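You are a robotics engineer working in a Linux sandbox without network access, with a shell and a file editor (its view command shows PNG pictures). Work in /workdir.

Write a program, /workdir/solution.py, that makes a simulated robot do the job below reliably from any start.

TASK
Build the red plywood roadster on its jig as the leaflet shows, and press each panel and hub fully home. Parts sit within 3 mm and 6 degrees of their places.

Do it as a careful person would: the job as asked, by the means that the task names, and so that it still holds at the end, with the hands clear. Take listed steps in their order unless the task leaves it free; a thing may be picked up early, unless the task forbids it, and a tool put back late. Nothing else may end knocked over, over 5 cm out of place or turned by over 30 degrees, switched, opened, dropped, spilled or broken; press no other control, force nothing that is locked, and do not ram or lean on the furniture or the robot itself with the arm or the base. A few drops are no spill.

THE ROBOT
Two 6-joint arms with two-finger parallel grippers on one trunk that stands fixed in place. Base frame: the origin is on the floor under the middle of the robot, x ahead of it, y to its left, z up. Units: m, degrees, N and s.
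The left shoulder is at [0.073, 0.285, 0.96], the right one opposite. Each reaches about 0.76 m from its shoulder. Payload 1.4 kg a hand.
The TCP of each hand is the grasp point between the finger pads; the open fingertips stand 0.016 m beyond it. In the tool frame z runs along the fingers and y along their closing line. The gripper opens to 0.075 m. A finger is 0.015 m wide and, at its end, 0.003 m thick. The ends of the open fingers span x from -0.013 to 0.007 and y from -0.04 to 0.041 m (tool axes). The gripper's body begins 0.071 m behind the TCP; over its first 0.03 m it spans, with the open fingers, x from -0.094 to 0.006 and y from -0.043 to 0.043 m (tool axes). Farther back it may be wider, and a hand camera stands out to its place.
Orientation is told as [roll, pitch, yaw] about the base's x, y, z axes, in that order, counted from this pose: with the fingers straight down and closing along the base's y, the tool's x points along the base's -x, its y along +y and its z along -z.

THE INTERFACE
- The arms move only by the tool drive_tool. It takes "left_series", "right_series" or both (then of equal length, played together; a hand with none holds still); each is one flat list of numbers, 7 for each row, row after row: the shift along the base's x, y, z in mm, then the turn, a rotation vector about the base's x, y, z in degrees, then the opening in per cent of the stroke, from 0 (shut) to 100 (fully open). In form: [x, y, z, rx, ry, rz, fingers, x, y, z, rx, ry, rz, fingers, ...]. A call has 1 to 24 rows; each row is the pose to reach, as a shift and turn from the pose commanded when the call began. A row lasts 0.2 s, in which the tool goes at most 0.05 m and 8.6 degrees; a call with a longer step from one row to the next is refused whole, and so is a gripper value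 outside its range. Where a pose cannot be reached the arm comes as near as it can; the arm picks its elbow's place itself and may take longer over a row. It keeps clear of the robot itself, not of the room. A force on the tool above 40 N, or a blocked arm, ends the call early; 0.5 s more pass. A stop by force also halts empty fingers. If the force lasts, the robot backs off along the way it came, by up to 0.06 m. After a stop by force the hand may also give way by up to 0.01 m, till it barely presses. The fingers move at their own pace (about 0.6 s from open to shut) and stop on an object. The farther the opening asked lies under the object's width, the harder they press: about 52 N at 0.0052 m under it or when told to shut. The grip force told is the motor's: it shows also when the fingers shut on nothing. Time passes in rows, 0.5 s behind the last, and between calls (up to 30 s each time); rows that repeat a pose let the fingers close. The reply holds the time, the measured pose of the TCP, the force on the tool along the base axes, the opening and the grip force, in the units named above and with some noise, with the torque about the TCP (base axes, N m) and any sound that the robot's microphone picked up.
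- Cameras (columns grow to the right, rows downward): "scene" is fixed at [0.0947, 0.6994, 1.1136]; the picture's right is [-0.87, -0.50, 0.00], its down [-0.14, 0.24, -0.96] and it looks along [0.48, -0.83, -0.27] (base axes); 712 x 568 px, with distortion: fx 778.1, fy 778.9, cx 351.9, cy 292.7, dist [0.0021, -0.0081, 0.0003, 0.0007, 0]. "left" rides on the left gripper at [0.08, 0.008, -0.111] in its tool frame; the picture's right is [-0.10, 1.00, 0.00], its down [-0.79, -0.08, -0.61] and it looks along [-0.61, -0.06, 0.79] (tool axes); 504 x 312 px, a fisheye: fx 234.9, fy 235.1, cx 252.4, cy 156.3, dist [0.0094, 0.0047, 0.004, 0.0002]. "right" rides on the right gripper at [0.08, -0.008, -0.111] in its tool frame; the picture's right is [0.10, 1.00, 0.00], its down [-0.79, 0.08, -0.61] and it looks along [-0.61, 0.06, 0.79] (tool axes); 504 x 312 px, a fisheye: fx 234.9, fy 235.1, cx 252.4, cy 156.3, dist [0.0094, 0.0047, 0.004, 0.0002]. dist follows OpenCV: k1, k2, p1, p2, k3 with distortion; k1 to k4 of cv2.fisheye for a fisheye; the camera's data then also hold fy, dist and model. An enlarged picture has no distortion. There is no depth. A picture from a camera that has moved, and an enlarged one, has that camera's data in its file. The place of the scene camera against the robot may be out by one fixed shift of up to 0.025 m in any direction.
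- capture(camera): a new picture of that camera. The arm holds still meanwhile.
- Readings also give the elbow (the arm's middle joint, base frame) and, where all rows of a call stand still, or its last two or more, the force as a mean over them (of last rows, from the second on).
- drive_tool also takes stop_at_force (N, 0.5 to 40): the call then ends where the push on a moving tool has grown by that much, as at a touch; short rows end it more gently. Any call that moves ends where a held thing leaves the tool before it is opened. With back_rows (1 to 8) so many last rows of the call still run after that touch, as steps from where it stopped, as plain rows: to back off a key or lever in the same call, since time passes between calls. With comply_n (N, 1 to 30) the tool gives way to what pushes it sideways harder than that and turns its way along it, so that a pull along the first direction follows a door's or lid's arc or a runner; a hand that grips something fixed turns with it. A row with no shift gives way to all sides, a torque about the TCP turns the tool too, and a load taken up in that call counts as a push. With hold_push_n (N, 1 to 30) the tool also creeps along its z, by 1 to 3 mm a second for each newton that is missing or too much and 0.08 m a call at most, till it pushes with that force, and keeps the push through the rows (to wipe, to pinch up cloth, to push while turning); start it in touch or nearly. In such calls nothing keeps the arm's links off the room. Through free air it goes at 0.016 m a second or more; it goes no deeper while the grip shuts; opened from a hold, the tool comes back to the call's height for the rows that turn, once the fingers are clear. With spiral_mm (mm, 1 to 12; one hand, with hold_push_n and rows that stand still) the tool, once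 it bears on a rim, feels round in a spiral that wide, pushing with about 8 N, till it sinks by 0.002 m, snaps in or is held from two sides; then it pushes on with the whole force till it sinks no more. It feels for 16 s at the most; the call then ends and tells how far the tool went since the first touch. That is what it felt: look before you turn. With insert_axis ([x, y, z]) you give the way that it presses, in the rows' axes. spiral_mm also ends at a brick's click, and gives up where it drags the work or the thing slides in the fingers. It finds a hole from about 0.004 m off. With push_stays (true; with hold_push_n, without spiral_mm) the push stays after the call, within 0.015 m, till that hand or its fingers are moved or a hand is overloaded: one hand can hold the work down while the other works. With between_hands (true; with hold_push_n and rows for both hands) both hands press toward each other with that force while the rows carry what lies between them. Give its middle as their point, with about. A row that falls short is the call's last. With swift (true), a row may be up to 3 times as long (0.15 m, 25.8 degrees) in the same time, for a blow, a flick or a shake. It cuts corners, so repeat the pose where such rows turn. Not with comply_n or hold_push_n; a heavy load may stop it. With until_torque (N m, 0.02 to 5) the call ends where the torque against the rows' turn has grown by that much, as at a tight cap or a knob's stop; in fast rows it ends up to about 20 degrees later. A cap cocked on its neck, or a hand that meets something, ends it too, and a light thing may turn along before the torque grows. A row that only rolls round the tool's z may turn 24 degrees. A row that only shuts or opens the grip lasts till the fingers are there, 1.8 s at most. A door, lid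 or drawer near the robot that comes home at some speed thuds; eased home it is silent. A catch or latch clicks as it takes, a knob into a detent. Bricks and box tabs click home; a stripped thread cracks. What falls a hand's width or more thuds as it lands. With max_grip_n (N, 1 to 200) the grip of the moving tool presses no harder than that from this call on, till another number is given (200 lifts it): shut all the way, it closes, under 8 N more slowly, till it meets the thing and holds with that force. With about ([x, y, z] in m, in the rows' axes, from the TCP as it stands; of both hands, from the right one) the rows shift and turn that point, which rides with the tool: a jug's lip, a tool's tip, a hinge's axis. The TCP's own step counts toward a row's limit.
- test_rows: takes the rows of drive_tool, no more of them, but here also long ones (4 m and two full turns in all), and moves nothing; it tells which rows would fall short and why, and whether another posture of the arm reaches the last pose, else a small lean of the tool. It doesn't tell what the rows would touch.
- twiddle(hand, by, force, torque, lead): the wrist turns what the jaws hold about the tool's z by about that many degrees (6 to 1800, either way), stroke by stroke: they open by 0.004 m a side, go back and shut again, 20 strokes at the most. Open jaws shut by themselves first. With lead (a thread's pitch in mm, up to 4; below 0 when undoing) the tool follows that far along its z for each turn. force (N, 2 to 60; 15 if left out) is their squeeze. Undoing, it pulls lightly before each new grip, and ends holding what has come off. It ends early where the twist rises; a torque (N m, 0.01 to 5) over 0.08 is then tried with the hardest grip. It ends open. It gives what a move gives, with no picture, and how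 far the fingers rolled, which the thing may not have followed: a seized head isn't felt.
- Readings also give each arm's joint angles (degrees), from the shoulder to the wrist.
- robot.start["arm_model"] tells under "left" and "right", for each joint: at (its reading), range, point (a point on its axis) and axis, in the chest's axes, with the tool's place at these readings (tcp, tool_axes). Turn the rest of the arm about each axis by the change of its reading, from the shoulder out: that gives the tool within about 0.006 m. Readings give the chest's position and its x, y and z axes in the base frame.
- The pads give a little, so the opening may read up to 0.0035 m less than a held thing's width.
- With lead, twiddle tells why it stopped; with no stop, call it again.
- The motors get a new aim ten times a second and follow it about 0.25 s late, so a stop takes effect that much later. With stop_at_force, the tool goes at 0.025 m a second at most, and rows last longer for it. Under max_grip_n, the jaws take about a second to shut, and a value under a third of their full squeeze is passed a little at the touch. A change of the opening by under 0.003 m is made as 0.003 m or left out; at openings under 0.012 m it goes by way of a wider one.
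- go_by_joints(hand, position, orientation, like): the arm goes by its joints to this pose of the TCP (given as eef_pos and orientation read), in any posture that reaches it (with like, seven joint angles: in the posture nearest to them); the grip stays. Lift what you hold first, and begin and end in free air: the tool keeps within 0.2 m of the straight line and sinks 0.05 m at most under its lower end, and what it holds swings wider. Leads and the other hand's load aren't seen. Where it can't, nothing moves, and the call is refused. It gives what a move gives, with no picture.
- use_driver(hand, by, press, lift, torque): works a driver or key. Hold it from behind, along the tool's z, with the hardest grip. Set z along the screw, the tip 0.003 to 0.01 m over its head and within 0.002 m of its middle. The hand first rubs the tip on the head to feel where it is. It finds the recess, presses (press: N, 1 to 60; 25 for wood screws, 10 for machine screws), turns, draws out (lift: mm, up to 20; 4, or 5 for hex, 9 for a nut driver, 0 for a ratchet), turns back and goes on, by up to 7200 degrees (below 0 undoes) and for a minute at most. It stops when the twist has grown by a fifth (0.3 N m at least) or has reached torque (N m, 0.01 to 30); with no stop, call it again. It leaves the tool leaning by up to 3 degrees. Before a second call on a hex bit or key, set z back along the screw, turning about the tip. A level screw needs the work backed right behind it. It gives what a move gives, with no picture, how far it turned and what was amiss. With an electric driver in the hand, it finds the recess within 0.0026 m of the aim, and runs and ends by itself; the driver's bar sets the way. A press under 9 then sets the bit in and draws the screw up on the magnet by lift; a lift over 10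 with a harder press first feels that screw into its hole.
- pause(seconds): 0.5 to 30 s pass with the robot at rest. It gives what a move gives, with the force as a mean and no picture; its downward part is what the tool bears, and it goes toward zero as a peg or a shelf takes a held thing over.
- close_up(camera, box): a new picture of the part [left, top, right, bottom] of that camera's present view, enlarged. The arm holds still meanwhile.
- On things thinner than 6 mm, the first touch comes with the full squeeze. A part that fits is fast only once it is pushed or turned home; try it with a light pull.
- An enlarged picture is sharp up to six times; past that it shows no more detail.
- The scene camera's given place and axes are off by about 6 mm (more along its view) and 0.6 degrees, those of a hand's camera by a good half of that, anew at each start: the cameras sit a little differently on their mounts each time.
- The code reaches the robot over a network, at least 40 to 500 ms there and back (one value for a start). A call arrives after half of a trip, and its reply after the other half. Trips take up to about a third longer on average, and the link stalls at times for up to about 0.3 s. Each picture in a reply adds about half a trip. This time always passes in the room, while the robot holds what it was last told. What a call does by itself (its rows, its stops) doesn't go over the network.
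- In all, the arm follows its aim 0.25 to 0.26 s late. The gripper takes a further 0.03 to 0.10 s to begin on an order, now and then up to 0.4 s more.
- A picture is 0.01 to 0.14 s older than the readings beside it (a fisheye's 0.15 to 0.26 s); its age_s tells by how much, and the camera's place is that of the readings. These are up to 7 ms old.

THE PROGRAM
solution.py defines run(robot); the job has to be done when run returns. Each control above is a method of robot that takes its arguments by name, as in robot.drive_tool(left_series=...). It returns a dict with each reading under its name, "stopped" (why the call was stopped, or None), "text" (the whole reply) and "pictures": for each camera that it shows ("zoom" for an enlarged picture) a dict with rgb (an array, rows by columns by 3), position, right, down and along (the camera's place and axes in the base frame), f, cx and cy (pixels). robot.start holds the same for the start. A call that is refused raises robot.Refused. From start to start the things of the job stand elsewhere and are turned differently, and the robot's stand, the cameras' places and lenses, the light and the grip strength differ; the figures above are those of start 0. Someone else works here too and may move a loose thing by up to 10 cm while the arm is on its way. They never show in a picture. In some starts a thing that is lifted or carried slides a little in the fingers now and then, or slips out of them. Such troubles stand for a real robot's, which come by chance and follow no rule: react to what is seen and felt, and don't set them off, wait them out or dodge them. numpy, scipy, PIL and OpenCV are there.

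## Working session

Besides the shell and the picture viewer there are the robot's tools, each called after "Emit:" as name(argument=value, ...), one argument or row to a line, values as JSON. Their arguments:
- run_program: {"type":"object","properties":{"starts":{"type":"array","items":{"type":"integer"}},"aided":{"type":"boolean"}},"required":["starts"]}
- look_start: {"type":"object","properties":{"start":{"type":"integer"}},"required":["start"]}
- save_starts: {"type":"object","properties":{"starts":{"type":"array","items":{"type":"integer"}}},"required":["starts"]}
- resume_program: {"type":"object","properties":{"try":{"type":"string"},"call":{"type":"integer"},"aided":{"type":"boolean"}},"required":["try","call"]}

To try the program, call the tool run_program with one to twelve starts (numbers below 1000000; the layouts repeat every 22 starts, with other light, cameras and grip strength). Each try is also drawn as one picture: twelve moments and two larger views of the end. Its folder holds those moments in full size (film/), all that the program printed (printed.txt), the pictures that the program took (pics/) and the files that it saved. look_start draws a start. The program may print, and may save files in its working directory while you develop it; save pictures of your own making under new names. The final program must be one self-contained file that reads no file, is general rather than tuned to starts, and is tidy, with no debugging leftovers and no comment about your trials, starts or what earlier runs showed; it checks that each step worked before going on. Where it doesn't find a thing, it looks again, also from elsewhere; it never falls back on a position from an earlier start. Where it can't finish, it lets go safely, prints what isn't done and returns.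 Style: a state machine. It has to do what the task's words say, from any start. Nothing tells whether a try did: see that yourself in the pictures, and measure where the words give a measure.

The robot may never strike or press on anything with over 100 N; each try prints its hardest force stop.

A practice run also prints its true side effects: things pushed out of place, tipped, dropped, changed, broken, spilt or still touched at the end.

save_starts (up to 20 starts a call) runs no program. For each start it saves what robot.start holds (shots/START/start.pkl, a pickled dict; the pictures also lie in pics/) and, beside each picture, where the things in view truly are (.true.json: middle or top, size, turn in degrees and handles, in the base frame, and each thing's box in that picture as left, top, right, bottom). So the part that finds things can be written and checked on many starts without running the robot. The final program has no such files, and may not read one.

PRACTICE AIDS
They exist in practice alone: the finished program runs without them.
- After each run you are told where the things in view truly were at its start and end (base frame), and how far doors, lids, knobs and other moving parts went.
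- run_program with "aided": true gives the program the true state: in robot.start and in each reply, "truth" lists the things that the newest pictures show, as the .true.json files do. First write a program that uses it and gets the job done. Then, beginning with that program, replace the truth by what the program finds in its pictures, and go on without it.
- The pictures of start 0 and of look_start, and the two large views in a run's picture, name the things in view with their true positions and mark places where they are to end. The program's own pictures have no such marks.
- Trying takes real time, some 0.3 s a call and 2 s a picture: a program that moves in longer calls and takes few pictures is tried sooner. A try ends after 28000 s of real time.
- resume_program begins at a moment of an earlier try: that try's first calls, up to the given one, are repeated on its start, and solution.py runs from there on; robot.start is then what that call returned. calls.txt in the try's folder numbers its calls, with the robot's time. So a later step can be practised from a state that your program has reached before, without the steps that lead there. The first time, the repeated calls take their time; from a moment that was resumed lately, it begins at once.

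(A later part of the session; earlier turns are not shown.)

```bash
cd /workdir; cat src/80_cell* src/47_stray*
```

```text
# -------------------------------------------------------------------------------------------------------------- cell

OUTLOOKS = [(390, 340, 1000, 0), (420, 340, 1010, 22), (400, 200, 990, 20), (430, 430, 970, 12), (480, 260, 960, 35)]
SURE_FIT, ROOM = 0.46, 30.0


def widened(points, margin):
    return np.vstack([points + sign * margin * axis for sign in (-1, 1) for axis in (X, Y, Z)])


def verdict(fits):
    """The mean quality of some matches, each counted by its support."""
    weights = np.array([min(fit.support, 300) for fit in fits])
    return weights @ [fit.quality for fit in fits] / (weights.sum() + 2)


class Cell:
    """The robot in its workplace: free travel, and looking at things."""

    def __init__(self, robot):
        self.world = World()
        self.rig = Rig(robot, self.world)
        self.found, self.contents, self.calibrated = {}, dict(POCKETS), []

    def obstacles(self, *exempt):
        """Everything but the arms, what they hold, and some more bodies."""
        riding = [body for arm in self.rig.arms for body in arm.solids]
        return [body for body in self.world.scene if body not in riding and body not in exempt]

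    def travel(self, arm, goal):
        """Takes an arm through free air to some joints, by a bow that keeps it clear, and slowly where it is narrow."""
        if slack(goal) < -3:
            raise Trouble(f"the {arm.name} arm cannot reach that far")
        obstacles = self.obstacles() + self.rig.other(arm).solids
        shares = (1 - np.cos(np.linspace(0, np.pi, int(np.abs(goal - arm.joints).max() / 2.2) + 9)))[:, None] / 2
        homeward = REST - (arm.joints + goal) / 2
        bows = [-lift * np.eye(6)[1] for lift in (0, 4, 8, 14, 22)] + [share * homeward for share in (0.4, 0.7, 1)]
        bows += [np.nan_to_num(arm.joints_for(arm.tool_at(end) @ shift(0, 0, -back)) - end)
                 for end in (goal, arm.joints) for back in (40, 90)]

        def gap(joints):
            return clearance(arm.phantom(joints, arm.width, arm.load), obstacles, ROOM)

        first, last, best = gap(arm.joints), gap(goal), (np.inf,)
        for number in range(80):
            bow = bows[number] if number < len(bows) else best[1] + RANDOM.normal(0, (8, 8, 12, 15, 15, 20))
            ahead = np.clip((shares - 0.12) / 0.76, 0, 1) if bow.any() else shares
            path = arm.joints + ahead * (goal - arm.joints) + bow * np.minimum(1, 4 * np.minimum(shares, 1 - shares))
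            lengths = norm(np.diff([arm.tool_at(joints)[:3, 3] for joints in path], axis=0))
            run = np.r_[0, np.cumsum(lengths)]
            wanted = np.minimum(first + 0.3 * run, last + 0.3 * (run[-1] - run)).clip(0, ROOM) - 3
            lack, gaps = 100.0 * (slack(path).min() < min(slack(goal), slack(arm.joints), 1) - 1), []
            for joints, want in zip(path, wanted):
                if lack < best[0]:
                    gaps.append(gap(joints))
                    lack = max(lack, (want - gaps[-1]) * (1 + 3 * (gaps[-1] < 3)))
            if lack < min(best[0], 25) and not arm.can_aim(arm.leaning(path[1:], np.sign(np.diff(path, axis=0)))):
                lack += 25
            if lack < best[0]:
                best = lack, bow, path, lengths, np.maximum(gaps[1:], 0)
            if best[0] <= 0.1 * max(number - len(bows), 0):
                break
        lack, _, path, lengths, gaps = best
        if lack > 15 and min(np.abs(end - REST).max() for end in (arm.joints, goal)) > 4:
            self.rest(arm)
            return self.travel(arm, goal)
        if lack >= 25:
            raise Trouble(f"the {arm.name} arm finds no free way")
        note("  travel", arm.name, round(lack, 1), gaps.min().round(1))
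        rows = np.r_[0, np.cumsum(np.maximum(lengths / (8 + 1.2 * gaps), np.abs(np.diff(path, axis=0)).max(1) / 5))]
        moments = np.linspace(0, rows[-1], int(rows[-1]) + 3)[1:]
        arm.glide(np.transpose([np.interp(moments, rows, joint) for joint in path.T]))

    def rest(self, arm):
        if np.abs(arm.joints - REST).max() > 4:
            self.travel(arm, REST)

    def recognise(self, views, anchor, bodies=None, least=0.33):
        """Matches a body to views, and takes a good result over; the less expected, the better it has to be."""
        fit = self.world.match(views, anchor, bodies)
        fit.good = fit.quality >= least + 0.012 * min(fit.surprise, 30) and fit.support >= 12
        fit.quality -= 0.012 * np.clip(fit.surprise - 10, 0, 20)
        if fit.good:
            self.world.accept(fit)
        return fit

    def group(self, body):
        return [body] + [member for member in self.world.carried(body) if member.shape is not None]

    def follow(self, views, body):
        """Matches a body with what it carries to some views; where they speak against it, once more on the guess that
        it has moved. Tells whether it was seen."""
        before = self.world.state()
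        fits = [self.recognise([view], body, self.group(body)) for view in views]
        if verdict(fits) < 0.42 and max(fit.support for fit in fits) >= 25:
            after = self.world.state()
            self.world.restore(before)
            if body.carrier is None:
                self.world.blur(body, (8, 8, 0), (0, 0, 5))
            elif body.carrier.name == "tool":
                self.world.shake(body, body.carrier.pose @ shift(PINCH), (3, 0.1, 3), (1.5, 9, 1.5))
            else:
                self.world.blur(body, 2, 3)
            order = np.argsort([-fit.support for fit in fits])
            anew = [self.recognise([views[k]], body, self.group(body), SURE_FIT) for k in order]
            if verdict(anew) > max(0.55, verdict(fits) + 0.15):
                return True
            self.world.restore(after)
        return verdict(fits) > 0.3 and any(fit.good for fit in fits)

    def find_spin(self, hub, views):
        """Sees how a hub's hole is turned, which its rim does not tell, and takes that over if it is clearly new."""
        pose, scores = hub.pose, {}
        for angle in range(-90, 90, 5):
            hub.pose = pose @ turn(angle * Y)
            totals = np.array([0.0, 5.0])
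            for outline in (Outline(view, self.world.scene, [hub], fine=True) for view in views):
                weights = outline.weights * (norm(outline.points - hub.middle) < 9)
                if weights.any():
                    totals += weights @ outline.search(4).matches(2.0), weights.sum()
            scores[angle] = totals[0] / totals[1]
        best, hub.pose = max(scores, key=scores.get), pose
        note("  spin", best, scores[best], scores[0])
        if scores[best] > max(0.5, scores[0] + 0.3):
            hub.pose = pose @ turn(best * Y)
            self.world.blur(hub, 0.3, (1, 6, 1))
            self.follow(views, hub)

    def calibrate(self, arm):
        """Finds how the camera sits on its mount, from the fingers that it sees."""
        for opening, depth in ((STROKE, -30), (34, -12)):
            arm.grip(opening)
            corners = [(7, side * (opening / 2 + 8), z) for side in (-1, 1) for z in (FINGERTIP + 3, depth)]
            self.recognise([arm.view(apply(arm.tool.pose, corners))], arm.jaws, arm.hand.fingers, 0.28)
        self.calibrated.append(arm)

    def suppose(self, kind, pose):
        body = self.world.add(Body(kind, SHAPES[kind], pose), (12, 12, 0.5), (0.1, 0.1, 4))
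        for name, local in self.contents[kind]:
            self.world.add(Body(name, SHAPES[name], local, body), *(STANDING if "rack" in kind else LYING))
        return body

    def mislay(self, holder):
        """Forgets where a rack or stand is, but not what is in it."""
        self.contents[holder.name] = [(part.name, part.usual) for part in self.world.carried(holder)]
        self.world.remove(self.found.pop(holder.name))

    def compare(self, view, kind, pose):
        """The better match to a view of a thing at a pose or turned half round, and the pose that this gives."""
        trials = []
        for half_turn in (0, 180):
            body = self.suppose(kind, pose @ turn(half_turn * Z))
            fit = self.world.match([view], body, self.group(body))
            trials.append((fit, view.camera.pose @ fit.seen))
            self.world.remove(body)
        fit, seen = max(trials, key=lambda trial: trial[0].quality * min(trial[0].support, 30))
        return fit, shift(*seen[:2, 3], TABLE_HEIGHT) @ turn(heading(seen[:, 0]) * Z)

    def discover(self, arm, view, kind):
        """Looks for a thing on the table in a wide view, and makes sure of it in an enlarged one."""
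        look = LOOKS[kind]
        support = look.support * (len(self.contents[kind]) + 1) / (len(POCKETS[kind]) + 1)
        for spot in places(colour_map(view, self.world.scene, look.height), look.size, look.inside, look.outside, 3):
            fit, pose = self.compare(view, kind, spot)
            if fit.quality > 0.5 and fit.support > 0.7 * support:
                corners = [(u, v, 20) for u, v in np.array(rectangle(-0.6, 0.6, -0.6, 0.6)) * look.size]
                fit, pose = self.compare(arm.view(apply(pose, corners)), kind, pose)
                note("  discover", kind, round(fit.quality, 2), round(fit.support), pose[:2, 3])
                if fit.quality > look.quality and fit.support > 1.3 * support:
                    fit.anchor = self.found[kind] = self.suppose(kind, pose)
                    self.world.accept(fit)
                    return

    def look_out(self, arm, outlook):
        """Takes a wide view of the table from an outlook, and brings what is known up to date with it."""
        x, y, z, tilt = outlook
        self.travel(arm, arm.joints_for(shift(x, y * arm.side, z) @ turn(-tilt * Y) @ DOWN))
        arm.grip(12)
        view = arm.view()
        for body in self.found.values():
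            self.recognise([view], body, self.group(body), SURE_FIT)
        return view

    def missing(self):
        return [kind for kind in LOOKS if kind not in self.found and self.contents[kind]]

    def look_round(self):
        """Finds the jig, the racks and the stands that are missing, from as many outlooks as it takes."""
        for outlook, arm in itertools.product(OUTLOOKS, self.rig.arms[::-1]):
            if self.missing() or arm not in self.calibrated:
                view = self.look_out(arm, outlook)
                for kind in self.missing():
                    if kind == "jig" or "jig" in self.found:
                        self.discover(arm, view, kind)
                if arm not in self.calibrated:
                    self.calibrate(arm)
        for arm in self.rig.arms:
            self.rest(arm)
        for body in self.found.values():
            points = np.vstack([member.probes for member in self.group(body)])
            self.recognise([self.rig.overseer.view(widened(points, 12))], body, self.group(body), SURE_FIT)

    def close_views(self, points):
        """Enlarged views of some points, from all the cameras that have them in sight."""
        eyes = sorted(self.rig.arms, key=lambda arm: norm(arm.tool.pose[:3, 3] - points.mean(0))) + [self.rig.overseer]
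        return [eye.view(points) for eye in eyes if eye.lens.shows(eye.lens.project(points.mean(0)), 15)]

    def confirm(self, part, poses, views):
        """Tries poses of a part against some views, and keeps the best if it fits."""
        before = self.world.state()
        trials = [(0.5, before)]
        for pose in poses:
            self.world.put(part, part.carrier, pose, 3, 7)
            fits = [self.recognise([view], part, least=0.38) for view in views]
            if any(fit.good for fit in fits):
                fits = [self.recognise([view], part, least=0.38) for view in views]
            support = sum(fit.support for fit in fits)
            trials.append((verdict(fits) * support / (support + 20), self.world.state()))
            note("  confirm", trials[-1][0], round(support), part.middle, part.pose[2, :3])
            self.world.restore(before)
        best = max(trials, key=lambda trial: trial[0])[1]
        self.world.restore(best)
        return best is not before

    def seek(self, part, near):
        """Looks all over the table for a part that has got lost near some point, from as many outlooks as it takes."""
        far, radius = max(650, self.found["jig"].pose[0, 3] + 170), part.shape.radius
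        for outlook in OUTLOOKS:
            views = [self.look_out(arm, outlook) for arm in self.rig.arms] + [self.rig.overseer.view()]
            clues, relief = [Clues(view, self.world.scene, far) for view in views], Relief(self.obstacles())
            for _ in range(4):
                for rough in stray_poses(clues, relief, part.shape, near, 250)[:1]:
                    spot = apply(rough, part.shape.middle)
                    views = self.close_views(widened(spot[None], radius + 25))
                    closer = [Clues(view, self.world.scene, far) for view in views]
                    poses = stray_poses(closer, relief, part.shape, spot, radius + 15) if views else []
                    note("  spot", spot, len(poses))
                    if self.confirm(part, spins(part, distinct(part.shape, poses, 2 if radius < 20 else 6)), views):
                        self.lay(part, relief.laid(part))
                        return True
                    for clue in clues:
                        clue.dismiss(spot, min(radius + 6, 40))
        return False

    def lay(self, part, flat):
        """Takes a part to lie flat if it is seen nearly so."""
        off = difference(flat @ shift(part.shape.middle), part.pose @ shift(part.shape.middle))
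        note("  lay", off)
        if norm(off[:3]) < 3 and norm(off[3:]) < 3 + 60 / part.shape.radius:
            self.world.put(part, self.world.table, flat)
            self.world.shake(part, shift(part.middle), (3, 3, 0.2), (0.3, 0.3, 4))
def unlikeness(seen, expected):
    """How far tones lie from expected ones, which shade may have darkened."""
    gap = seen - expected
    gap[..., 0] = 0.5 * (gap[..., 0] - gap[..., 0].clip(-0.15, 0))
    return norm(gap)


class Clues:
    """How much each pixel of a view speaks for each colour, rather than for what is known to lie there.
    Nothing counts beyond some x, where the leaflet stands."""

    def __init__(self, view, scene, far):
        self.view, self.origin, self.stride = view, view.camera.pose[:3, 3], 1 if view.bend is not None else 2
        pixels = np.stack(np.meshgrid(*(np.arange(0.0, length, self.stride) for length in view.size)), -1)
        self.rays = view.rays(pixels.reshape(-1, 2)).reshape(*pixels.shape[:2], 3)
        depth, colour, normal, _ = cast(scene, self.origin, self.rays.reshape(-1, 3))
        self.depth = np.minimum(depth, 2000).reshape(pixels.shape[:2])
        seen, known = tones(view.sample(pixels)), tones(shaded(colour, normal)).reshape(self.rays.shape)
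        colour = colour.reshape(self.depth.shape)
        valid = view.shows(pixels) & ~np.isin(colour, (NOTHING, HAND))
        valid &= self.origin[0] + self.rays[..., 0] * self.depth < far
        table = np.argwhere(valid & ((seen[..., 1] < -0.35) | (colour != TABLE)))[:, ::-1]
        self.worth = np.zeros((*colour.shape, len(COLOURS)))
        if len(table):
            valid &= cv2.fillConvexPoly(np.zeros(valid.shape, np.uint8), cv2.convexHull(table), 1) > 0
            seen -= np.median((seen - known)[valid], 0)
            odd = np.min([unlikeness(seen, np.roll(known, step, (0, 1)))
                          for step in itertools.product((-1, 0, 1), repeat=2)], 0)
            unlike = unlikeness(seen[:, :, None], tones(0.92 * COLOURS))
            self.worth = np.clip((odd[..., None] - unlike) / 0.2, -1, 1) * valid[..., None]

    def spots(self, colours, count):
        """Random points over the surfaces where some colours show that do not belong there."""
        odds = np.maximum(cv2.blur(self.worth[..., colours].max(-1), (5, 5)), 0).ravel() ** 2 + 1e-12
        chosen = RANDOM.choice(odds.size, count, p=odds / odds.sum())
        depths = self.depth.ravel()[chosen] - 3 - RANDOM.exponential(10, count)
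        return self.origin + self.rays.reshape(-1, 3)[chosen] * depths[:, None]

    def dismiss(self, spot, radius):
        self.worth[norm(np.cross(self.rays, spot - self.origin)) < radius] = 0

    def score(self, points, areas, colours):
        """How well coloured patches, each a point and the vector of its area, fit the view."""
        cells = np.clip(np.round(self.view.project(points) / self.stride), 0, np.array(self.depth.shape[::-1]) - 1)
        columns, rows = np.moveaxis(cells.astype(int), -1, 0)
        rays = points - self.origin
        lengths = norm(rays)
        facing = np.maximum(-np.sum(rays * areas, -1), 0) / lengths * (lengths < self.depth[rows, columns] + 3)
        return np.sum(self.worth[rows, columns, colours] * facing, 1) / np.sqrt(facing.sum(1) + 0.1)


class Relief:
    """The height of whatever is known, over each spot of the table."""

    def __init__(self, scene):
        grid = np.stack(np.meshgrid(np.arange(200.0, 800, CELL), np.arange(-700.0, 700, CELL), indexing="ij"), -1)
        self.corner, self.last, high = grid[0, 0], np.array(grid.shape[:2]) - 1, 1e5
        rays = np.c_[grid.reshape(-1, 2), np.full(grid[..., 0].size, TABLE_HEIGHT - high)]
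        depth = cast(scene, high * Z, unit(rays))[0]
        self.heights = (high + depth * unit(rays)[:, 2]).reshape(grid.shape[:2])

    def gaps(self, points):
        cells = np.clip(np.round((points[..., :2] - self.corner) / CELL), 0, self.last).astype(int)
        return points[..., 2] - self.heights[cells[..., 0], cells[..., 1]]

    def laid(self, part):
        """The pose in which a part lies flat on what is under it."""
        normal = (part.pose @ part.shape.slabs[0].pose)[:3, 2]
        pose = twist(np.r_[0, 0, 0, np.degrees(np.cross(normal, Z)) * np.sign(normal[2])], part.middle) @ part.pose
        gaps = self.gaps(apply(pose, part.shape.probes))
        return shift(0, 0, -gaps[gaps > -4].min(initial=100)) @ pose


def patches(slab):
    """Points on the faces and the rim of a slab, counted from its middle, with their shares of area and colours."""
    spots = RANDOM.uniform(slab.low[:2], slab.high[:2], (400, 2))
    colours = slab.colour_at(spots)
    area = np.prod((slab.high - slab.low)[:2]) * np.mean(colours > 0)
    spots, colours, ring = spots[colours > 0][:70], colours[colours > 0][:70], len(slab.rings[0])
    run = np.r_[0, np.cumsum(norm(slab.runs[:ring]))]
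    marks = (np.arange(50) + 0.5) / 50 * run[-1]
    edges = np.searchsorted(run, marks) - 1
    rim = slab.starts[edges] + (marks - run[edges])[:, None] * unit(slab.runs[edges])
    levels = np.r_[np.repeat((1, -1), 70), np.resize((0.4, -0.4), 50)] * slab.half
    points = np.c_[np.vstack([spots, spots, rim]), levels]
    areas = np.vstack([np.repeat((Z, -Z), 70, 0) / 70,
                       np.c_[slab.normals[edges], 0 * marks] * 2 * slab.half * run[-1] / 50 / area])
    return points - (slab.low + slab.high) / 2, areas, np.r_[colours, colours, [slab.rim] * 50]


def stray_poses(clues, relief, shape, near, reach):
    """The likeliest poses of a part that lies anyhow within about some reach of a point, the best first.
    They are found by hill climbing from many guesses."""
    slab = shape.slabs[0]
    points, areas, colours = patches(slab)

    def scores(spots, turns):
        axes = turns.as_matrix().transpose(0, 2, 1)
        placed = spots[:, None] + points @ axes
        gaps = relief.gaps(placed)
        fit = sum(clue.score(placed, areas @ axes, colours) for clue in clues)
        return (fit - 0.02 * np.maximum(gaps.min(1) - 2, 0) - 0.05 * np.clip(-gaps - 2, 0, 10).mean(1)
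                - 0.2 * (norm(spots[:, :2] - near[:2]) / reach) ** 2)

    spots = np.vstack([clue.spots([slab.face, slab.rim], 1500) for clue in clues])
    tilts = RANDOM.uniform(-70, 110, len(spots)).clip(0, 90) + RANDOM.choice((0, 180), len(spots))
    yaws = RANDOM.uniform(0, 360, (2, len(spots)))
    turns = Rotation.from_euler("zxz", np.c_[yaws[0], tilts, yaws[1]], degrees=True)
    best = np.argsort(-scores(spots, turns))[:150]
    for size in np.geomspace(1, 0.05, 26):
        spots, turns = np.repeat(spots[best], 10, 0), turns[np.repeat(best, 10)]
        steps = size * RANDOM.normal(size=(len(spots), 6)) * (RANDOM.random((len(spots), 6)) < 0.5)
        steps[::10] = 0
        spots, turns = spots + 0.35 * shape.radius * steps[:, :3], Rotation.from_rotvec(0.6 * steps[:, 3:]) * turns
        values = scores(spots, turns)
        best = np.arange(0, len(spots), 10) + values.reshape(-1, 10).argmax(1)
        best = best[np.argsort(-values[best])][:int(50 + 100 * size)]
    centring = shift(-(slab.low + slab.high) / 2) @ inverse(slab.pose)
    return [frame(*turns[index].as_matrix().T[:2], spots[index]) @ centring for index in best[values[best] > 0.1]]


def distinct(shape, poses, count):
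    """The first few of some poses that differ in where they put a shape's edges."""
    chosen, points = [], shape.probes[::1 + len(shape.probes) // 150]
    for pose in poses:
        gaps = (norm(apply(inverse(other) @ pose, points)[:, None] - shape.probes).min(1).mean() for other in chosen)
        if len(chosen) < count and all(gap > 2.5 for gap in gaps):
            chosen.append(pose)
    return chosen


def spins(part, poses):
    """Some poses of a part; of a hub, with its hole turned every way, which its outline does not tell."""
    return [pose @ turn(angle * Y) for pose in poses for angle in range(0, 180 if part.name == "hub" else 1, 30)]
```

```bash
cd /workdir; cat src/30_models*; sed -n 1,70p src/20_solids.py; cat dev/exp_inj.py; cat dev/ed.py
```

```text
# ------------------------------------------------------------------------------------------- the kit and the workplace
# The car's frame has x from nose to tail and its origin in the middle of the floor's top face. A part's own frame is
# parallel to it when the part is in place.

TABLE_HEIGHT, FLOOR_HEIGHT, POCKET_HEIGHT, STAND_HEIGHT = 740.0, 26.0, 7.0, 14.0
ACROSS, ALONG = frame(Y, Z), frame(X, Z)
AXLES, TRACK, AXLE_HEIGHT, STUB_END = (-70, 70), 33, 8, 59.5
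RADIATOR_X, FRONT_WALL_X, WINDSCREEN_X, REAR_WALL_X, TAILBOARD_X = STATIONS = (-103, -36, -14, 46, 103)


def slot(u, edge, bottom, edge_beyond=None):
    """The corners of a chamfered slot that opens at an edge, counter-clockwise round the panel."""
    sign = np.sign(edge - bottom)
    beyond = edge if edge_beyond is None else edge_beyond
    return [(u + sign * 4.8, edge), (u + sign * 3.2, edge - sign * 1.6), (u + sign * 3.2, bottom),
            (u - sign * 3.2, bottom), (u - sign * 3.2, beyond - sign * 1.6), (u - sign * 4.8, beyond)]


def lengthwise(half):
    """An outline that is symmetric about u, from (half width, u) pairs."""
    return [(u, v) for v, u in mirrored(half)]


def mortise(u, half_width):
    return rectangle(u - 3.27, u + 3.27, -half_width - 0.27, half_width + 0.27)


def chassis_shape():
    floor = arc(109, 31, 5, 0, 90, 4) + arc(-109, 31, 5, 90, 180, 4)
    axle = mirrored([(44, 0), (44, 3), (57.9, 3), (STUB_END, 4.6), (STUB_END, 11.4), (57.9, 13), (44, 13), (44, 20)]
                    + slot(TRACK, 20, 11))
    bumper = lengthwise([(38, -114), (42.5, -113), (42.5, -118.4), (14, -125.2)])
    return Shape(Slab(floor + [(-u, -v) for u, v in floor], [mortise(x, 8) for x in STATIONS], pose=shift(0, 0, -3)),
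                 *[Slab(axle, pose=shift(x, 0, 0) @ ACROSS) for x in AXLES],
                 Slab(bumper, face=BLACK, pose=shift(0, 0, -3)),
                 block(10.3, 31.6, -26.6, 26.6, 0, 12, LEATHER), block(31.6, 37.8, -26.6, 26.6, 0, 27.2, LEATHER))


def jig_shape():
    stops = [(-132.8, -125, -14, 14), (116, 124, -14, 14), (-21.8, 21.8, 36.8, 42), (-21.8, 21.8, -42, -36.8)]
    return Shape(block(-108, 108, -30, 30, 0, FLOOR_HEIGHT - 6, BEECH), block(-134, 146, -20, 20, 0, 5, BEECH),
                 *[block(*stop, 0, FLOOR_HEIGHT - 2, BEECH) for stop in stops])


def side_shape():
    door = [(15.2 + 17.2 * u, 36 - 8.3 * v) for u, v in arc(0, 0, 1, 0, 180, 9)]
    outline = ([(-113, 0)] + slot(AXLES[0], 0, 11) + slot(AXLES[1], 0, 11)
               + [(119, 0), (125.5, 10), (126.8, 19), (123.5, 28.4), (119.8, 32.2), (112.2, 36)]
               + slot(TAILBOARD_X, 36, 22) + slot(REAR_WALL_X, 36, 22) + door + [(-4, 40)] + slot(WINDSCREEN_X, 40, 22)
               + [(-21.6, 40), (-24.6, 36)] + slot(FRONT_WALL_X, 36, 22) + slot(RADIATOR_X, 36, 22) + [(-113, 36)])
    return Shape(Slab(outline, prints=[(circle(14, 17, 7.5), WHITE)], face=RED, pose=ALONG))


FEET = [(6.4, -5), (8, -3.4), (8, 0)] + slot(TRACK, 0, 22, 8) + [(43, 8), (43, 34)]


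def cross_shape(tab, holes=(), prints=(), face=PALE):
    outline = mirrored(FEET + [(40, 37), (30, 38), (27, 44), (tab, 44), (tab, 50.4), (tab - 1.6, 52)])
    return Shape(Slab(outline, holes, prints, face=face, pose=ACROSS))


def lamps(radius, colour):
    return [(circle(u, 30, radius, 16), colour) for u in (-TRACK, TRACK)]


def windscreen_shape():
    outline = mirrored(FEET + [(39, 39), (33.2, 74.5), (31, 79), (26.7, 82), (0, 84)])
    return Shape(Slab(outline, [mirrored([(28, 52), (25, 74), (0, 76)])], pose=ACROSS))


def wheel_shape():
    ring = [(circle(0, 0, 24.65, 48), WHITE), (circle(0, 0, 23.5, 48), BLACK)]
    return Shape(Slab(circle(0, 0, 28, 48), [circle(0, 0, 6.2)], ring, face=BLACK, pose=ALONG))


SHAPES = {
    "chassis": chassis_shape(),
    "side": side_shape(),
    "wall": cross_shape(15, holes=[circle(0, 22, 8)]),
    "radiator": cross_shape(10, face=BLACK, prints=lamps(5.3, YELLOW) + [
        (rectangle(u - 0.85, u + 0.85, 6, 38), METAL) for u in range(-18, 19, 6)]),
    "tailboard": cross_shape(6, face=RED, prints=lamps(4, ORANGE) + [(rectangle(-16, 16, 14, 26), WHITE)]),
    "windscreen": windscreen_shape(),
    "engine cover": Shape(Slab(lengthwise([(22.3, -44.5), (24.3, -42.5), (28, -10.5), (28, 42.5), (26, 44.5)]),
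                               [mortise(-33.5, 10), mortise(33.5, 15)], [(rectangle(-27.5, 27.5, -5, 5), WHITE)],
                               face=RED)),
    "rear deck": Shape(Slab(lengthwise([(26, -40), (28, -38), (28, 16), (18, 38), (0, 40)]),
                            [mortise(-30, 15), mortise(27, 6)],
                            [(circle(-2, 0, 17, 32), BLACK), (circle(-2, 0, 9), RED)], face=RED)),
    "wheel": wheel_shape(),
    "hub": Shape(Slab(circle(0, 0, 13, 32), [rectangle(-3.2, 3.2, -5.2, 5.2)], pose=ALONG)),
    "side rack": Shape(block(-35, 35, -130, 130, 0, 18, BEECH)),
    "panel rack": Shape(block(-52, 52, -105, 105, 0, 17.7, BEECH)),
    "wheel rack": Shape(block(-56, 56, -110, 110, 0, 15.7, BEECH)),
    "cover stand": Shape(block(-32, 32, -19, 19, 0, STAND_HEIGHT, BEECH)),
    "deck stand": Shape(block(-32, 32, -19, 19, 0, STAND_HEIGHT, BEECH)),
    "jig": jig_shape(),
    "table": Shape(block(150, 1100, -800, 800, TABLE_HEIGHT - 30, TABLE_HEIGHT, TABLE)),
}


def pocket(kind, x, y, z, yaw=0):
    return kind, shift(x, y, POCKET_HEIGHT + z) @ turn(yaw * Z)


POCKETS = {
    "jig": [("chassis", shift(0, 0, FLOOR_HEIGHT))],
    "cover stand": [("engine cover", shift(0, 0, STAND_HEIGHT + 3))],
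    "deck stand": [("rear deck", shift(0, 0, STAND_HEIGHT + 3))],
    "side rack": [pocket("side", x, 7, 0, -90) for x in (-21, 21)],
    "panel rack": [pocket("radiator", -38, 50, 5), pocket("tailboard", -38, -50, 5), pocket("wall", 0, 50, 5),
                   pocket("wall", 0, -50, 5), pocket("windscreen", 39, 0, 5)],
    "wheel rack": [pocket("wheel", x, y, 28, 90) for x in (0, 42) for y in (-45, 45)]
                  + [pocket("hub", -42, y, 13, 90) for y in (-90, -30, 30, 90)],
}
LYING, STANDING = ((0.5, 0.5, 0.05), (0.1, 0.1, 0.5)), (0.4, 0.8)
CAR_PLAY = ((0.6, 0.6, 0.05), (0.1, 0.1, 1.2))


def finger_shape(sign):
    levels = [(-4, 5.5, 0, 1.7, 16), (-7, 7, 0, 1.75, 14.5), (-28, 8.1, 0, 6.4, -13.9), (-37, 8.3, 0.8, 10.5, -24),
              (-57, 8.6, 1.7, 15.4, -36), (-94, 9, 3, 22.7, -54), (-94, 9, 3, 22.7, -62)]
    back = [(-11, -9, 1.9, 2.3, 10), (-48, -37, 3.5, 9, -24), (-90, -80, 4, 16, -45)]
    pieces = []
    for rectangles, sharp in ((levels, True), (back, False)):
        rectangles = [(x0, x1, sign * y0, sign * y1, z) for x0, x1, y0, y1, z in rectangles]
        pieces += [Taper(first, second, HAND, sharp) for first, second in zip(rectangles, rectangles[1:])]
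    return Shape(*pieces)


SHAPES.update({
    "finger": finger_shape(1),
    "thumb": finger_shape(-1),
    "palm": Shape(block(-94, 9, -44, 44, -101, -61, HAND), block(-74, -14, -30, 30, -200, -101, HAND)),
    "upper arm": Shape(block(-34, 34, -37, 37, -35, 295, HAND)),
    "forearm": Shape(block(-40, 275, -42, 42, 15, 100, HAND)),
    "wrist": Shape(block(-35, 110, -45, 45, -40, 75, HAND)),
    "mount": Shape(block(-14, 80, -8, 8, -126, -114, HAND),
                   Slab(rectangle(-11.5, 11.5, -11.5, 11.5), thickness=23, face=HAND, rim=HAND, sharp=False,
                        pose=shift(87, 0, -120) @ turn(-37.6 * Y))),
})
# ------------------------------------------------------------------------------------------------------------ solids

(NOTHING, TABLE, PALE, BURNT, BEECH, RED, BLACK, WHITE, YELLOW, ORANGE, LEATHER, METAL, HAND) = range(13)
COLOURS = np.array([(0, 0, 0), (62, 155, 160), (228, 208, 160), (112, 72, 42), (172, 128, 80), (178, 52, 42),
                    (66, 58, 58), (232, 230, 220), (235, 195, 55), (225, 130, 45), (112, 66, 54), (190, 190, 190),
                    (66, 66, 66)], float)


def arc(u, v, radius, start, end, count):
    angles = np.radians(np.linspace(start, end, count))
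    return list(zip(u + radius * np.cos(angles), v + radius * np.sin(angles)))


def circle(u, v, radius, count=24):
    return arc(u, v, radius, 0, 360, count + 1)[:-1]


def rectangle(u0, u1, v0, v1):
    return [(u0, v0), (u1, v0), (u1, v1), (u0, v1)]


def mirrored(half):
    """An outline from its right half, given from the bottom up."""
    return list(half) + [(-u, v) for u, v in half[::-1] if u]


def wound(points, sense):
    ring = np.array(points, float)
    after = np.roll(ring, -1, axis=0)
    area = np.sum(ring[:, 0] * after[:, 1] - ring[:, 1] * after[:, 0])
    return ring if area * sense > 0 else ring[::-1]


class Slab:
    """A flat cut-out: an outline with holes in the u-v plane of its frame, and prints on both faces."""

    def __init__(self, outline, holes=(), prints=(), thickness=6.0, face=PALE, rim=BURNT, pose=None, sharp=True):
        self.pose = np.eye(4) if pose is None else pose
        self.half, self.face, self.rim, self.sharp = thickness / 2, face, rim, sharp
        self.rings = [wound(outline, 1)] + [wound(hole, -1) for hole in holes]
        self.prints = [(wound(ring, 1), colour) for ring, colour in prints]
        self.starts = np.vstack(self.rings)
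        self.runs = np.vstack([np.roll(ring, -1, axis=0) - ring for ring in self.rings])
        self.normals = unit(self.runs[:, ::-1] * (1, -1))
        self.low = np.r_[self.starts.min(0), -self.half]
        self.high = np.r_[self.starts.max(0), self.half]
        self.scale = min(20.0, 1000 / np.sqrt(np.prod((self.high - self.low)[:2])))
        self.map = self.painted()

    def painted(self):
        width, height = ((self.high - self.low)[:2] * self.scale).astype(int) + 2
        picture = np.zeros((height, width), np.uint8)
        layers = [(self.rings[0], self.face)] + self.prints + [(ring, NOTHING) for ring in self.rings[1:]]
        for ring, colour in layers:
            corners = np.round((ring - self.low[:2]) * self.scale * 16).astype(np.int32)
            cv2.fillPoly(picture, [corners], int(colour), shift=4)
        return picture

    def colour_at(self, points):
        cells = np.round((points - self.low[:2]) * self.scale).astype(int)
        inside = (cells >= 0).all(1) & (cells < self.map.shape[::-1]).all(1)
        colours = np.zeros(len(points), np.uint8)
        colours[inside] = self.map[cells[inside, 1], cells[inside, 0]]
        return colours

    def hit(self, origin, rays, limit):
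        """Which rays meet the slab nearer than their limit, with depth, colour and normal there."""
        rays = np.where(np.abs(rays) < 1e-9, 1e-9, rays)
        first, second = (self.low - origin) / rays, (self.high - origin) / rays
        enter, leave = np.minimum(first, second).max(1), np.maximum(first, second).min(1)
_DR = np.random.default_rng()
_DROP = []; _glide, _rows = Arm.glide, Arm.rows
def _dglide(arm, path):
    if not (_DROP and arm.load): return _glide(arm, path)
    _DROP.clear()
    k = min(int(len(path) * _DR.uniform(0.1, 0.9)) + 1, 18)
    def rows(s, aims):
        r = _rows(s, aims); key = s.name + '_series'; a = np.reshape(r[key], (-1, 7))
        if len(aims) > k: a[max(k - 1, 0):, 6] = min(100, (s.width + 8) / .75); a = a[:k + 5]
        return {key: a.ravel().tolist()}
    Arm.rows = rows
    try: _glide(arm, path[:max(k + 2, 2)])
    except Trouble: pass
    finally: Arm.rows = _rows
    for a in arm.rig.arms: a.aim, a.in_step = a.joints, False
    log('DROPPED', arm.load[0].name, arm.load[0].middle)
    arm.grip(0)
    raise Trouble('dropped on purpose, still held?')
Arm.glide = _dglide

def experiment(job):
    todo = set(OPT.get('drops') or [int(_DR.choice(g)) for g in ([0, 1, 2, 3, 4], [5, 6, 7, 8], [9, 10, 11, 12], [13, 14, 15, 16])])
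    log('DROPS', todo)
    while job.state:
        k = job.places.index(job.place) if job.place else -1
        if job.state in ('offer', 'hand_over') and k in todo:
            todo.remove(k); job.rest(job.rig.other(job.arm)); _DROP.append(1)
        if job.state == 'give_up' and job.place and job.car:
            log('SKIP', job.place.name); job.step()
            if job.part in job.world.bodies and job.part.carrier not in (job.car, job.stubs): job.world.remove(job.part)
            job.built[job.place] = None; job.state = 'choose'
        job.step()
        _DROP.clear()
def sub(f,a,b,n=1):
    f='/workdir/src/'+[x for x in __import__('os').listdir('/workdir/src') if x.startswith(str(f))][0] if isinstance(f,int) else f
    s=open(f).read(); assert a in s,(f,a); open(f,'w').write(s.replace(a,b,n))
def between(f,a,b,new):
    f='/workdir/src/'+[x for x in __import__('os').listdir('/workdir/src') if x.startswith(str(f))][0] if isinstance(f,int) else f
    s=open(f).read(); i=s.index(a); j=s.index(b,i+1) if b else len(s); open(f,'w').write(s[:i]+new+s[j:])
```

```bash
cd /workdir; for r in runs/044_*; do echo $r; grep -E "DROPPED|== final|SKIP|does not snap" $r/log.txt | cut -c1-110 | grep -A3 DROPPED | grep -v '^--' | head -24; done
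```

```text
runs/044_start110
[121 156s] DROPPED side [560.38  -2.9  891.52]
[210 265s] == final right side True False [-0.1 -0.   1.2  0.2  0.5  0.2]
[244 302s] == final right side True True [ 0.  -0.1 -0.  -0.1  0.  -0.1]
[322 394s] == final rear wall True True [-0.   0.  -0.  -0.   0.1  0.1]
[548 679s] DROPPED rear deck [ 580.91 -195.25  856.48]
[690 933s] == final rear deck True False [ 0.4  0.   0.3 -0.1  0.  -0. ]
[736 1013s] == final rear deck True False [ 0.4 -0.   0.5 -0.2 -0.   0. ]
[780 1094s] == final rear deck True False [ 0.4 -0.1  0.5 -0.2 -0.  -0. ]
[1032 1471s] DROPPED wheel [564.44 -39.52 960.91]
[1147 1619s] == final rear left wheel True False [ 0.   0.2 -0.4 -0.1  0.  -0.6]
[1193 1704s] == final rear right wheel True False [ 0.1 -0.6 -0.3  0.3  2.1 -1.4]
[1251 1811s] == final front left wheel True False [-0.3  0.6 -0.9  0.4  4.1  0.1]
[1444 2097s] DROPPED hub [ 477.51 -203.14  809.62]
[1596 2303s] == final rear right hub True True [-0.1 -0.2  0.  -0.  -0.   0. ]
[1685 2413s] == final front left hub True True [ 0.1  0.  -0.1  0.1  0.   0.1]
[1760 2514s] == final front right hub True True [-0.  -0.1  0.   0.  -0.   0. ]
runs/044_start113
[286 328s] DROPPED wall [ 388.5   204.94 1159.85]
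[409 487s] == final front wall True True [ 0.   0.  -0.  -0.1  0.   0.1]
[484 572s] == final tailboard True True [ 0. -0. -0. -0. -0. -0.]
[548 669s] == final radiator True True [ 0.1  0.  -0.  -0.  -0.  -0.1]
[623 780s] DROPPED engine cover [ 381.22 -103.94  858.14]
[729 910s] SKIP engine cover
[806 1042s] == final windscreen True True [-0.   0.1  0.  -0.1  0.   0.1]
[877 1164s] == final rear left wheel True False [-0.  -0.2 -0.9 -0.  -1.5 -0. ]
[899 1199s] DROPPED wheel [ 525.95 -191.85  853.85]
[1033 1374s] == final rear right wheel True False [ 0.4 -0.4 -0.4  0.5  0.5 -0.5]
[1097 1455s] == final front left wheel True False [-0.4  0.8 -0.8  1.   2.  -1. ]
[1155 1526s] == final front right wheel True False [-0.1  0.6 -0.7  0.7  2.2  1.4]
[1204 1587s] DROPPED hub [ 473.78 -267.8   856.5 ]
[1327 1797s] == final rear left hub True True [ 0.   0.1  0.   0.   0.  -0. ]
[1391 1878s] == final rear right hub True True [ 0. -0.  0. -0. -0.  0.]
[1459 1964s] == final front left hub True True [-0.  0. -0.  0.  0. -0.]
runs/044_start115
[199 268s] DROPPED wall [ 561.15 -109.53  860.17]
[362 501s] == final rear wall True True [-0.  -0.   0.  -0.   0.   0.1]
[445 629s] == final front wall True True [ 0.  0. -0. -0. -0. -0.]
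[516 755s] == final tailboard True True [ 0. -0. -0. -0.  0.  0.]
[677 1048s] DROPPED engine cover [ 485.19 -129.87  880.08]
[812 1296s] == final engine cover True True [-0.  -0.   0.1 -0.  -0.  -0. ]
[875 1386s] == final windscreen True True [-0.   0.  -0.1  0.   0.   0. ]
[931 1469s] == final rear left wheel True False [ 0.3  0.4 -0.7 -0.3  0.9  1. ]
[956 1504s] DROPPED wheel [ 543.18 -206.4   896.32]
[1120 1845s] == final rear right wheel True False [ 0.1 -0.1 -0.2 -0.1  3.7 -0. ]
[1184 1941s] == final front left wheel True False [-0.3  0.7 -0.9  0.6 -2.6 -0.7]
[1256 2036s] == final front right wheel False False [-0.3 -0.1  0.   2.6 -0.3  1.1]
[1404 2226s] DROPPED hub [ 538.48 -228.33  821.28]
[1635 2790s] SKIP rear right hub
[1719 2904s] == final front left hub True True [-0.   0.  -0.1  0.   0.   0.1]
[1806 3030s] == final front right hub True True [ 0.  0. -0. -0.  0.  0.]
runs/044_start119
[199 273s] DROPPED side [600.42 308.4  860.33]
[270 381s] == final right side True False [-0.  -0.1  1.5  0.2  0.6 -0.1]
[305 433s] == final right side True True [ 0.  -0.   0.1 -0.  -0.  -0. ]
[368 511s] == final rear wall True True [ 0.  -0.  -0.   0.   0.  -0.1]
[528 753s] DROPPED radiator [420.61 169.74 877.93]
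[626 890s] SKIP radiator
[693 1018s] == final rear deck True True [-0.   0.1  0.1  0.1  0.  -0.2]
[769 1186s] == final engine cover True False [ 0.1 -0.2 -3.1  0.  -5.9 -0.1]
[983 1494s] DROPPED wheel [536.72  41.68 902.27]
[1070 1631s] == final rear left wheel True False [-0.2 -0.1 -0.4  0.1 -0.5 -0. ]
[1158 1799s] == final rear right wheel True False [ 0.4 -0.9 -0.9 -0.4  0.   0.2]
[1219 1884s] == final front left wheel True False [ 0.  -0.1 -0.  -0.1  1.3 -0.1]
[1643 2536s] DROPPED hub [340.04 -91.2  842.13]
[1783 2741s] == final front right hub True True [ 0.   0.  -0.1 -0.   0.  -0. ]
runs/044_start123
[304 397s] DROPPED wall [524.1  238.73 999.3 ]
[402 500s] SKIP rear wall
[456 568s] == final front wall True True [ 0.   0.  -0.  -0.   0.  -0.1]
[530 675s] == final tailboard True True [ 0. -0. -0. -0. -0. -0.]
[614 833s] DROPPED rear deck [423.46  47.49 917.04]
[721 979s] SKIP rear deck
[785 1099s] == final engine cover True False [ 0.1 -0.1  0.9 -0.1  1.5 -0. ]
[823 1165s] == final engine cover True True [ 0.  -0.   0.1 -0.  -0.  -0. ]
[1070 1530s] DROPPED wheel [450.63 -31.32 824.58]
[1180 1695s] == final front right wheel True False [ 0.3  0.8  0.2  2.8 -0.2  3.4]
[1252 1844s] DROPPED hub [494.72  19.57 899.14]
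[1469 2371s] SKIP rear left hub
[1609 2579s] == final rear right hub True True [-0. -0. -0. -0. -0.  0.]
[1690 2688s] == final front left hub True True [-0.   0.  -0.1  0.   0.   0. ]
runs/044_start126
[442 543s] DROPPED tailboard [ 597.02 -119.18  855.81]
[548 656s] SKIP tailboard
[631 795s] == final radiator True True [ 0.  -0.  -0.   0.  -0.  -0.1]
[657 829s] DROPPED rear deck [ 594.4  -230.38  861.88]
[751 1018s] == final rear deck True False [-0.2 -0.2 -2.6  0.   5.8 -0.1]
[791 1113s] == final rear deck True False [-0.2 -0.2 -2.6  0.   5.8 -0.1]
[880 1287s] == final rear deck True False [-0.3 -0.3 -2.5 -0.1  5.6 -0.2]
[1193 1714s] DROPPED wheel [ 511.75 -365.53  930.27]
[1330 1905s] == final rear right wheel True False [-0.2 -0.6 -0.8 -1.  -2.1  1.4]
[1380 1967s] == final front left wheel True False [-0.5  0.1  0.2  0.1  0.6  0. ]
[1430 2027s] == final front right wheel True False [-0.1 -0.1 -0.9  0.   5.5  0. ]
[1661 2304s] DROPPED hub [420.56 -37.56 827.8 ]
[1791 2489s] == final front left hub True True [-0. -0. -0. -0.  0. -0.]
[1879 2600s] == final front right hub True True [ 0.  -0.  -0.1 -0.1  0.  -0. ]
```

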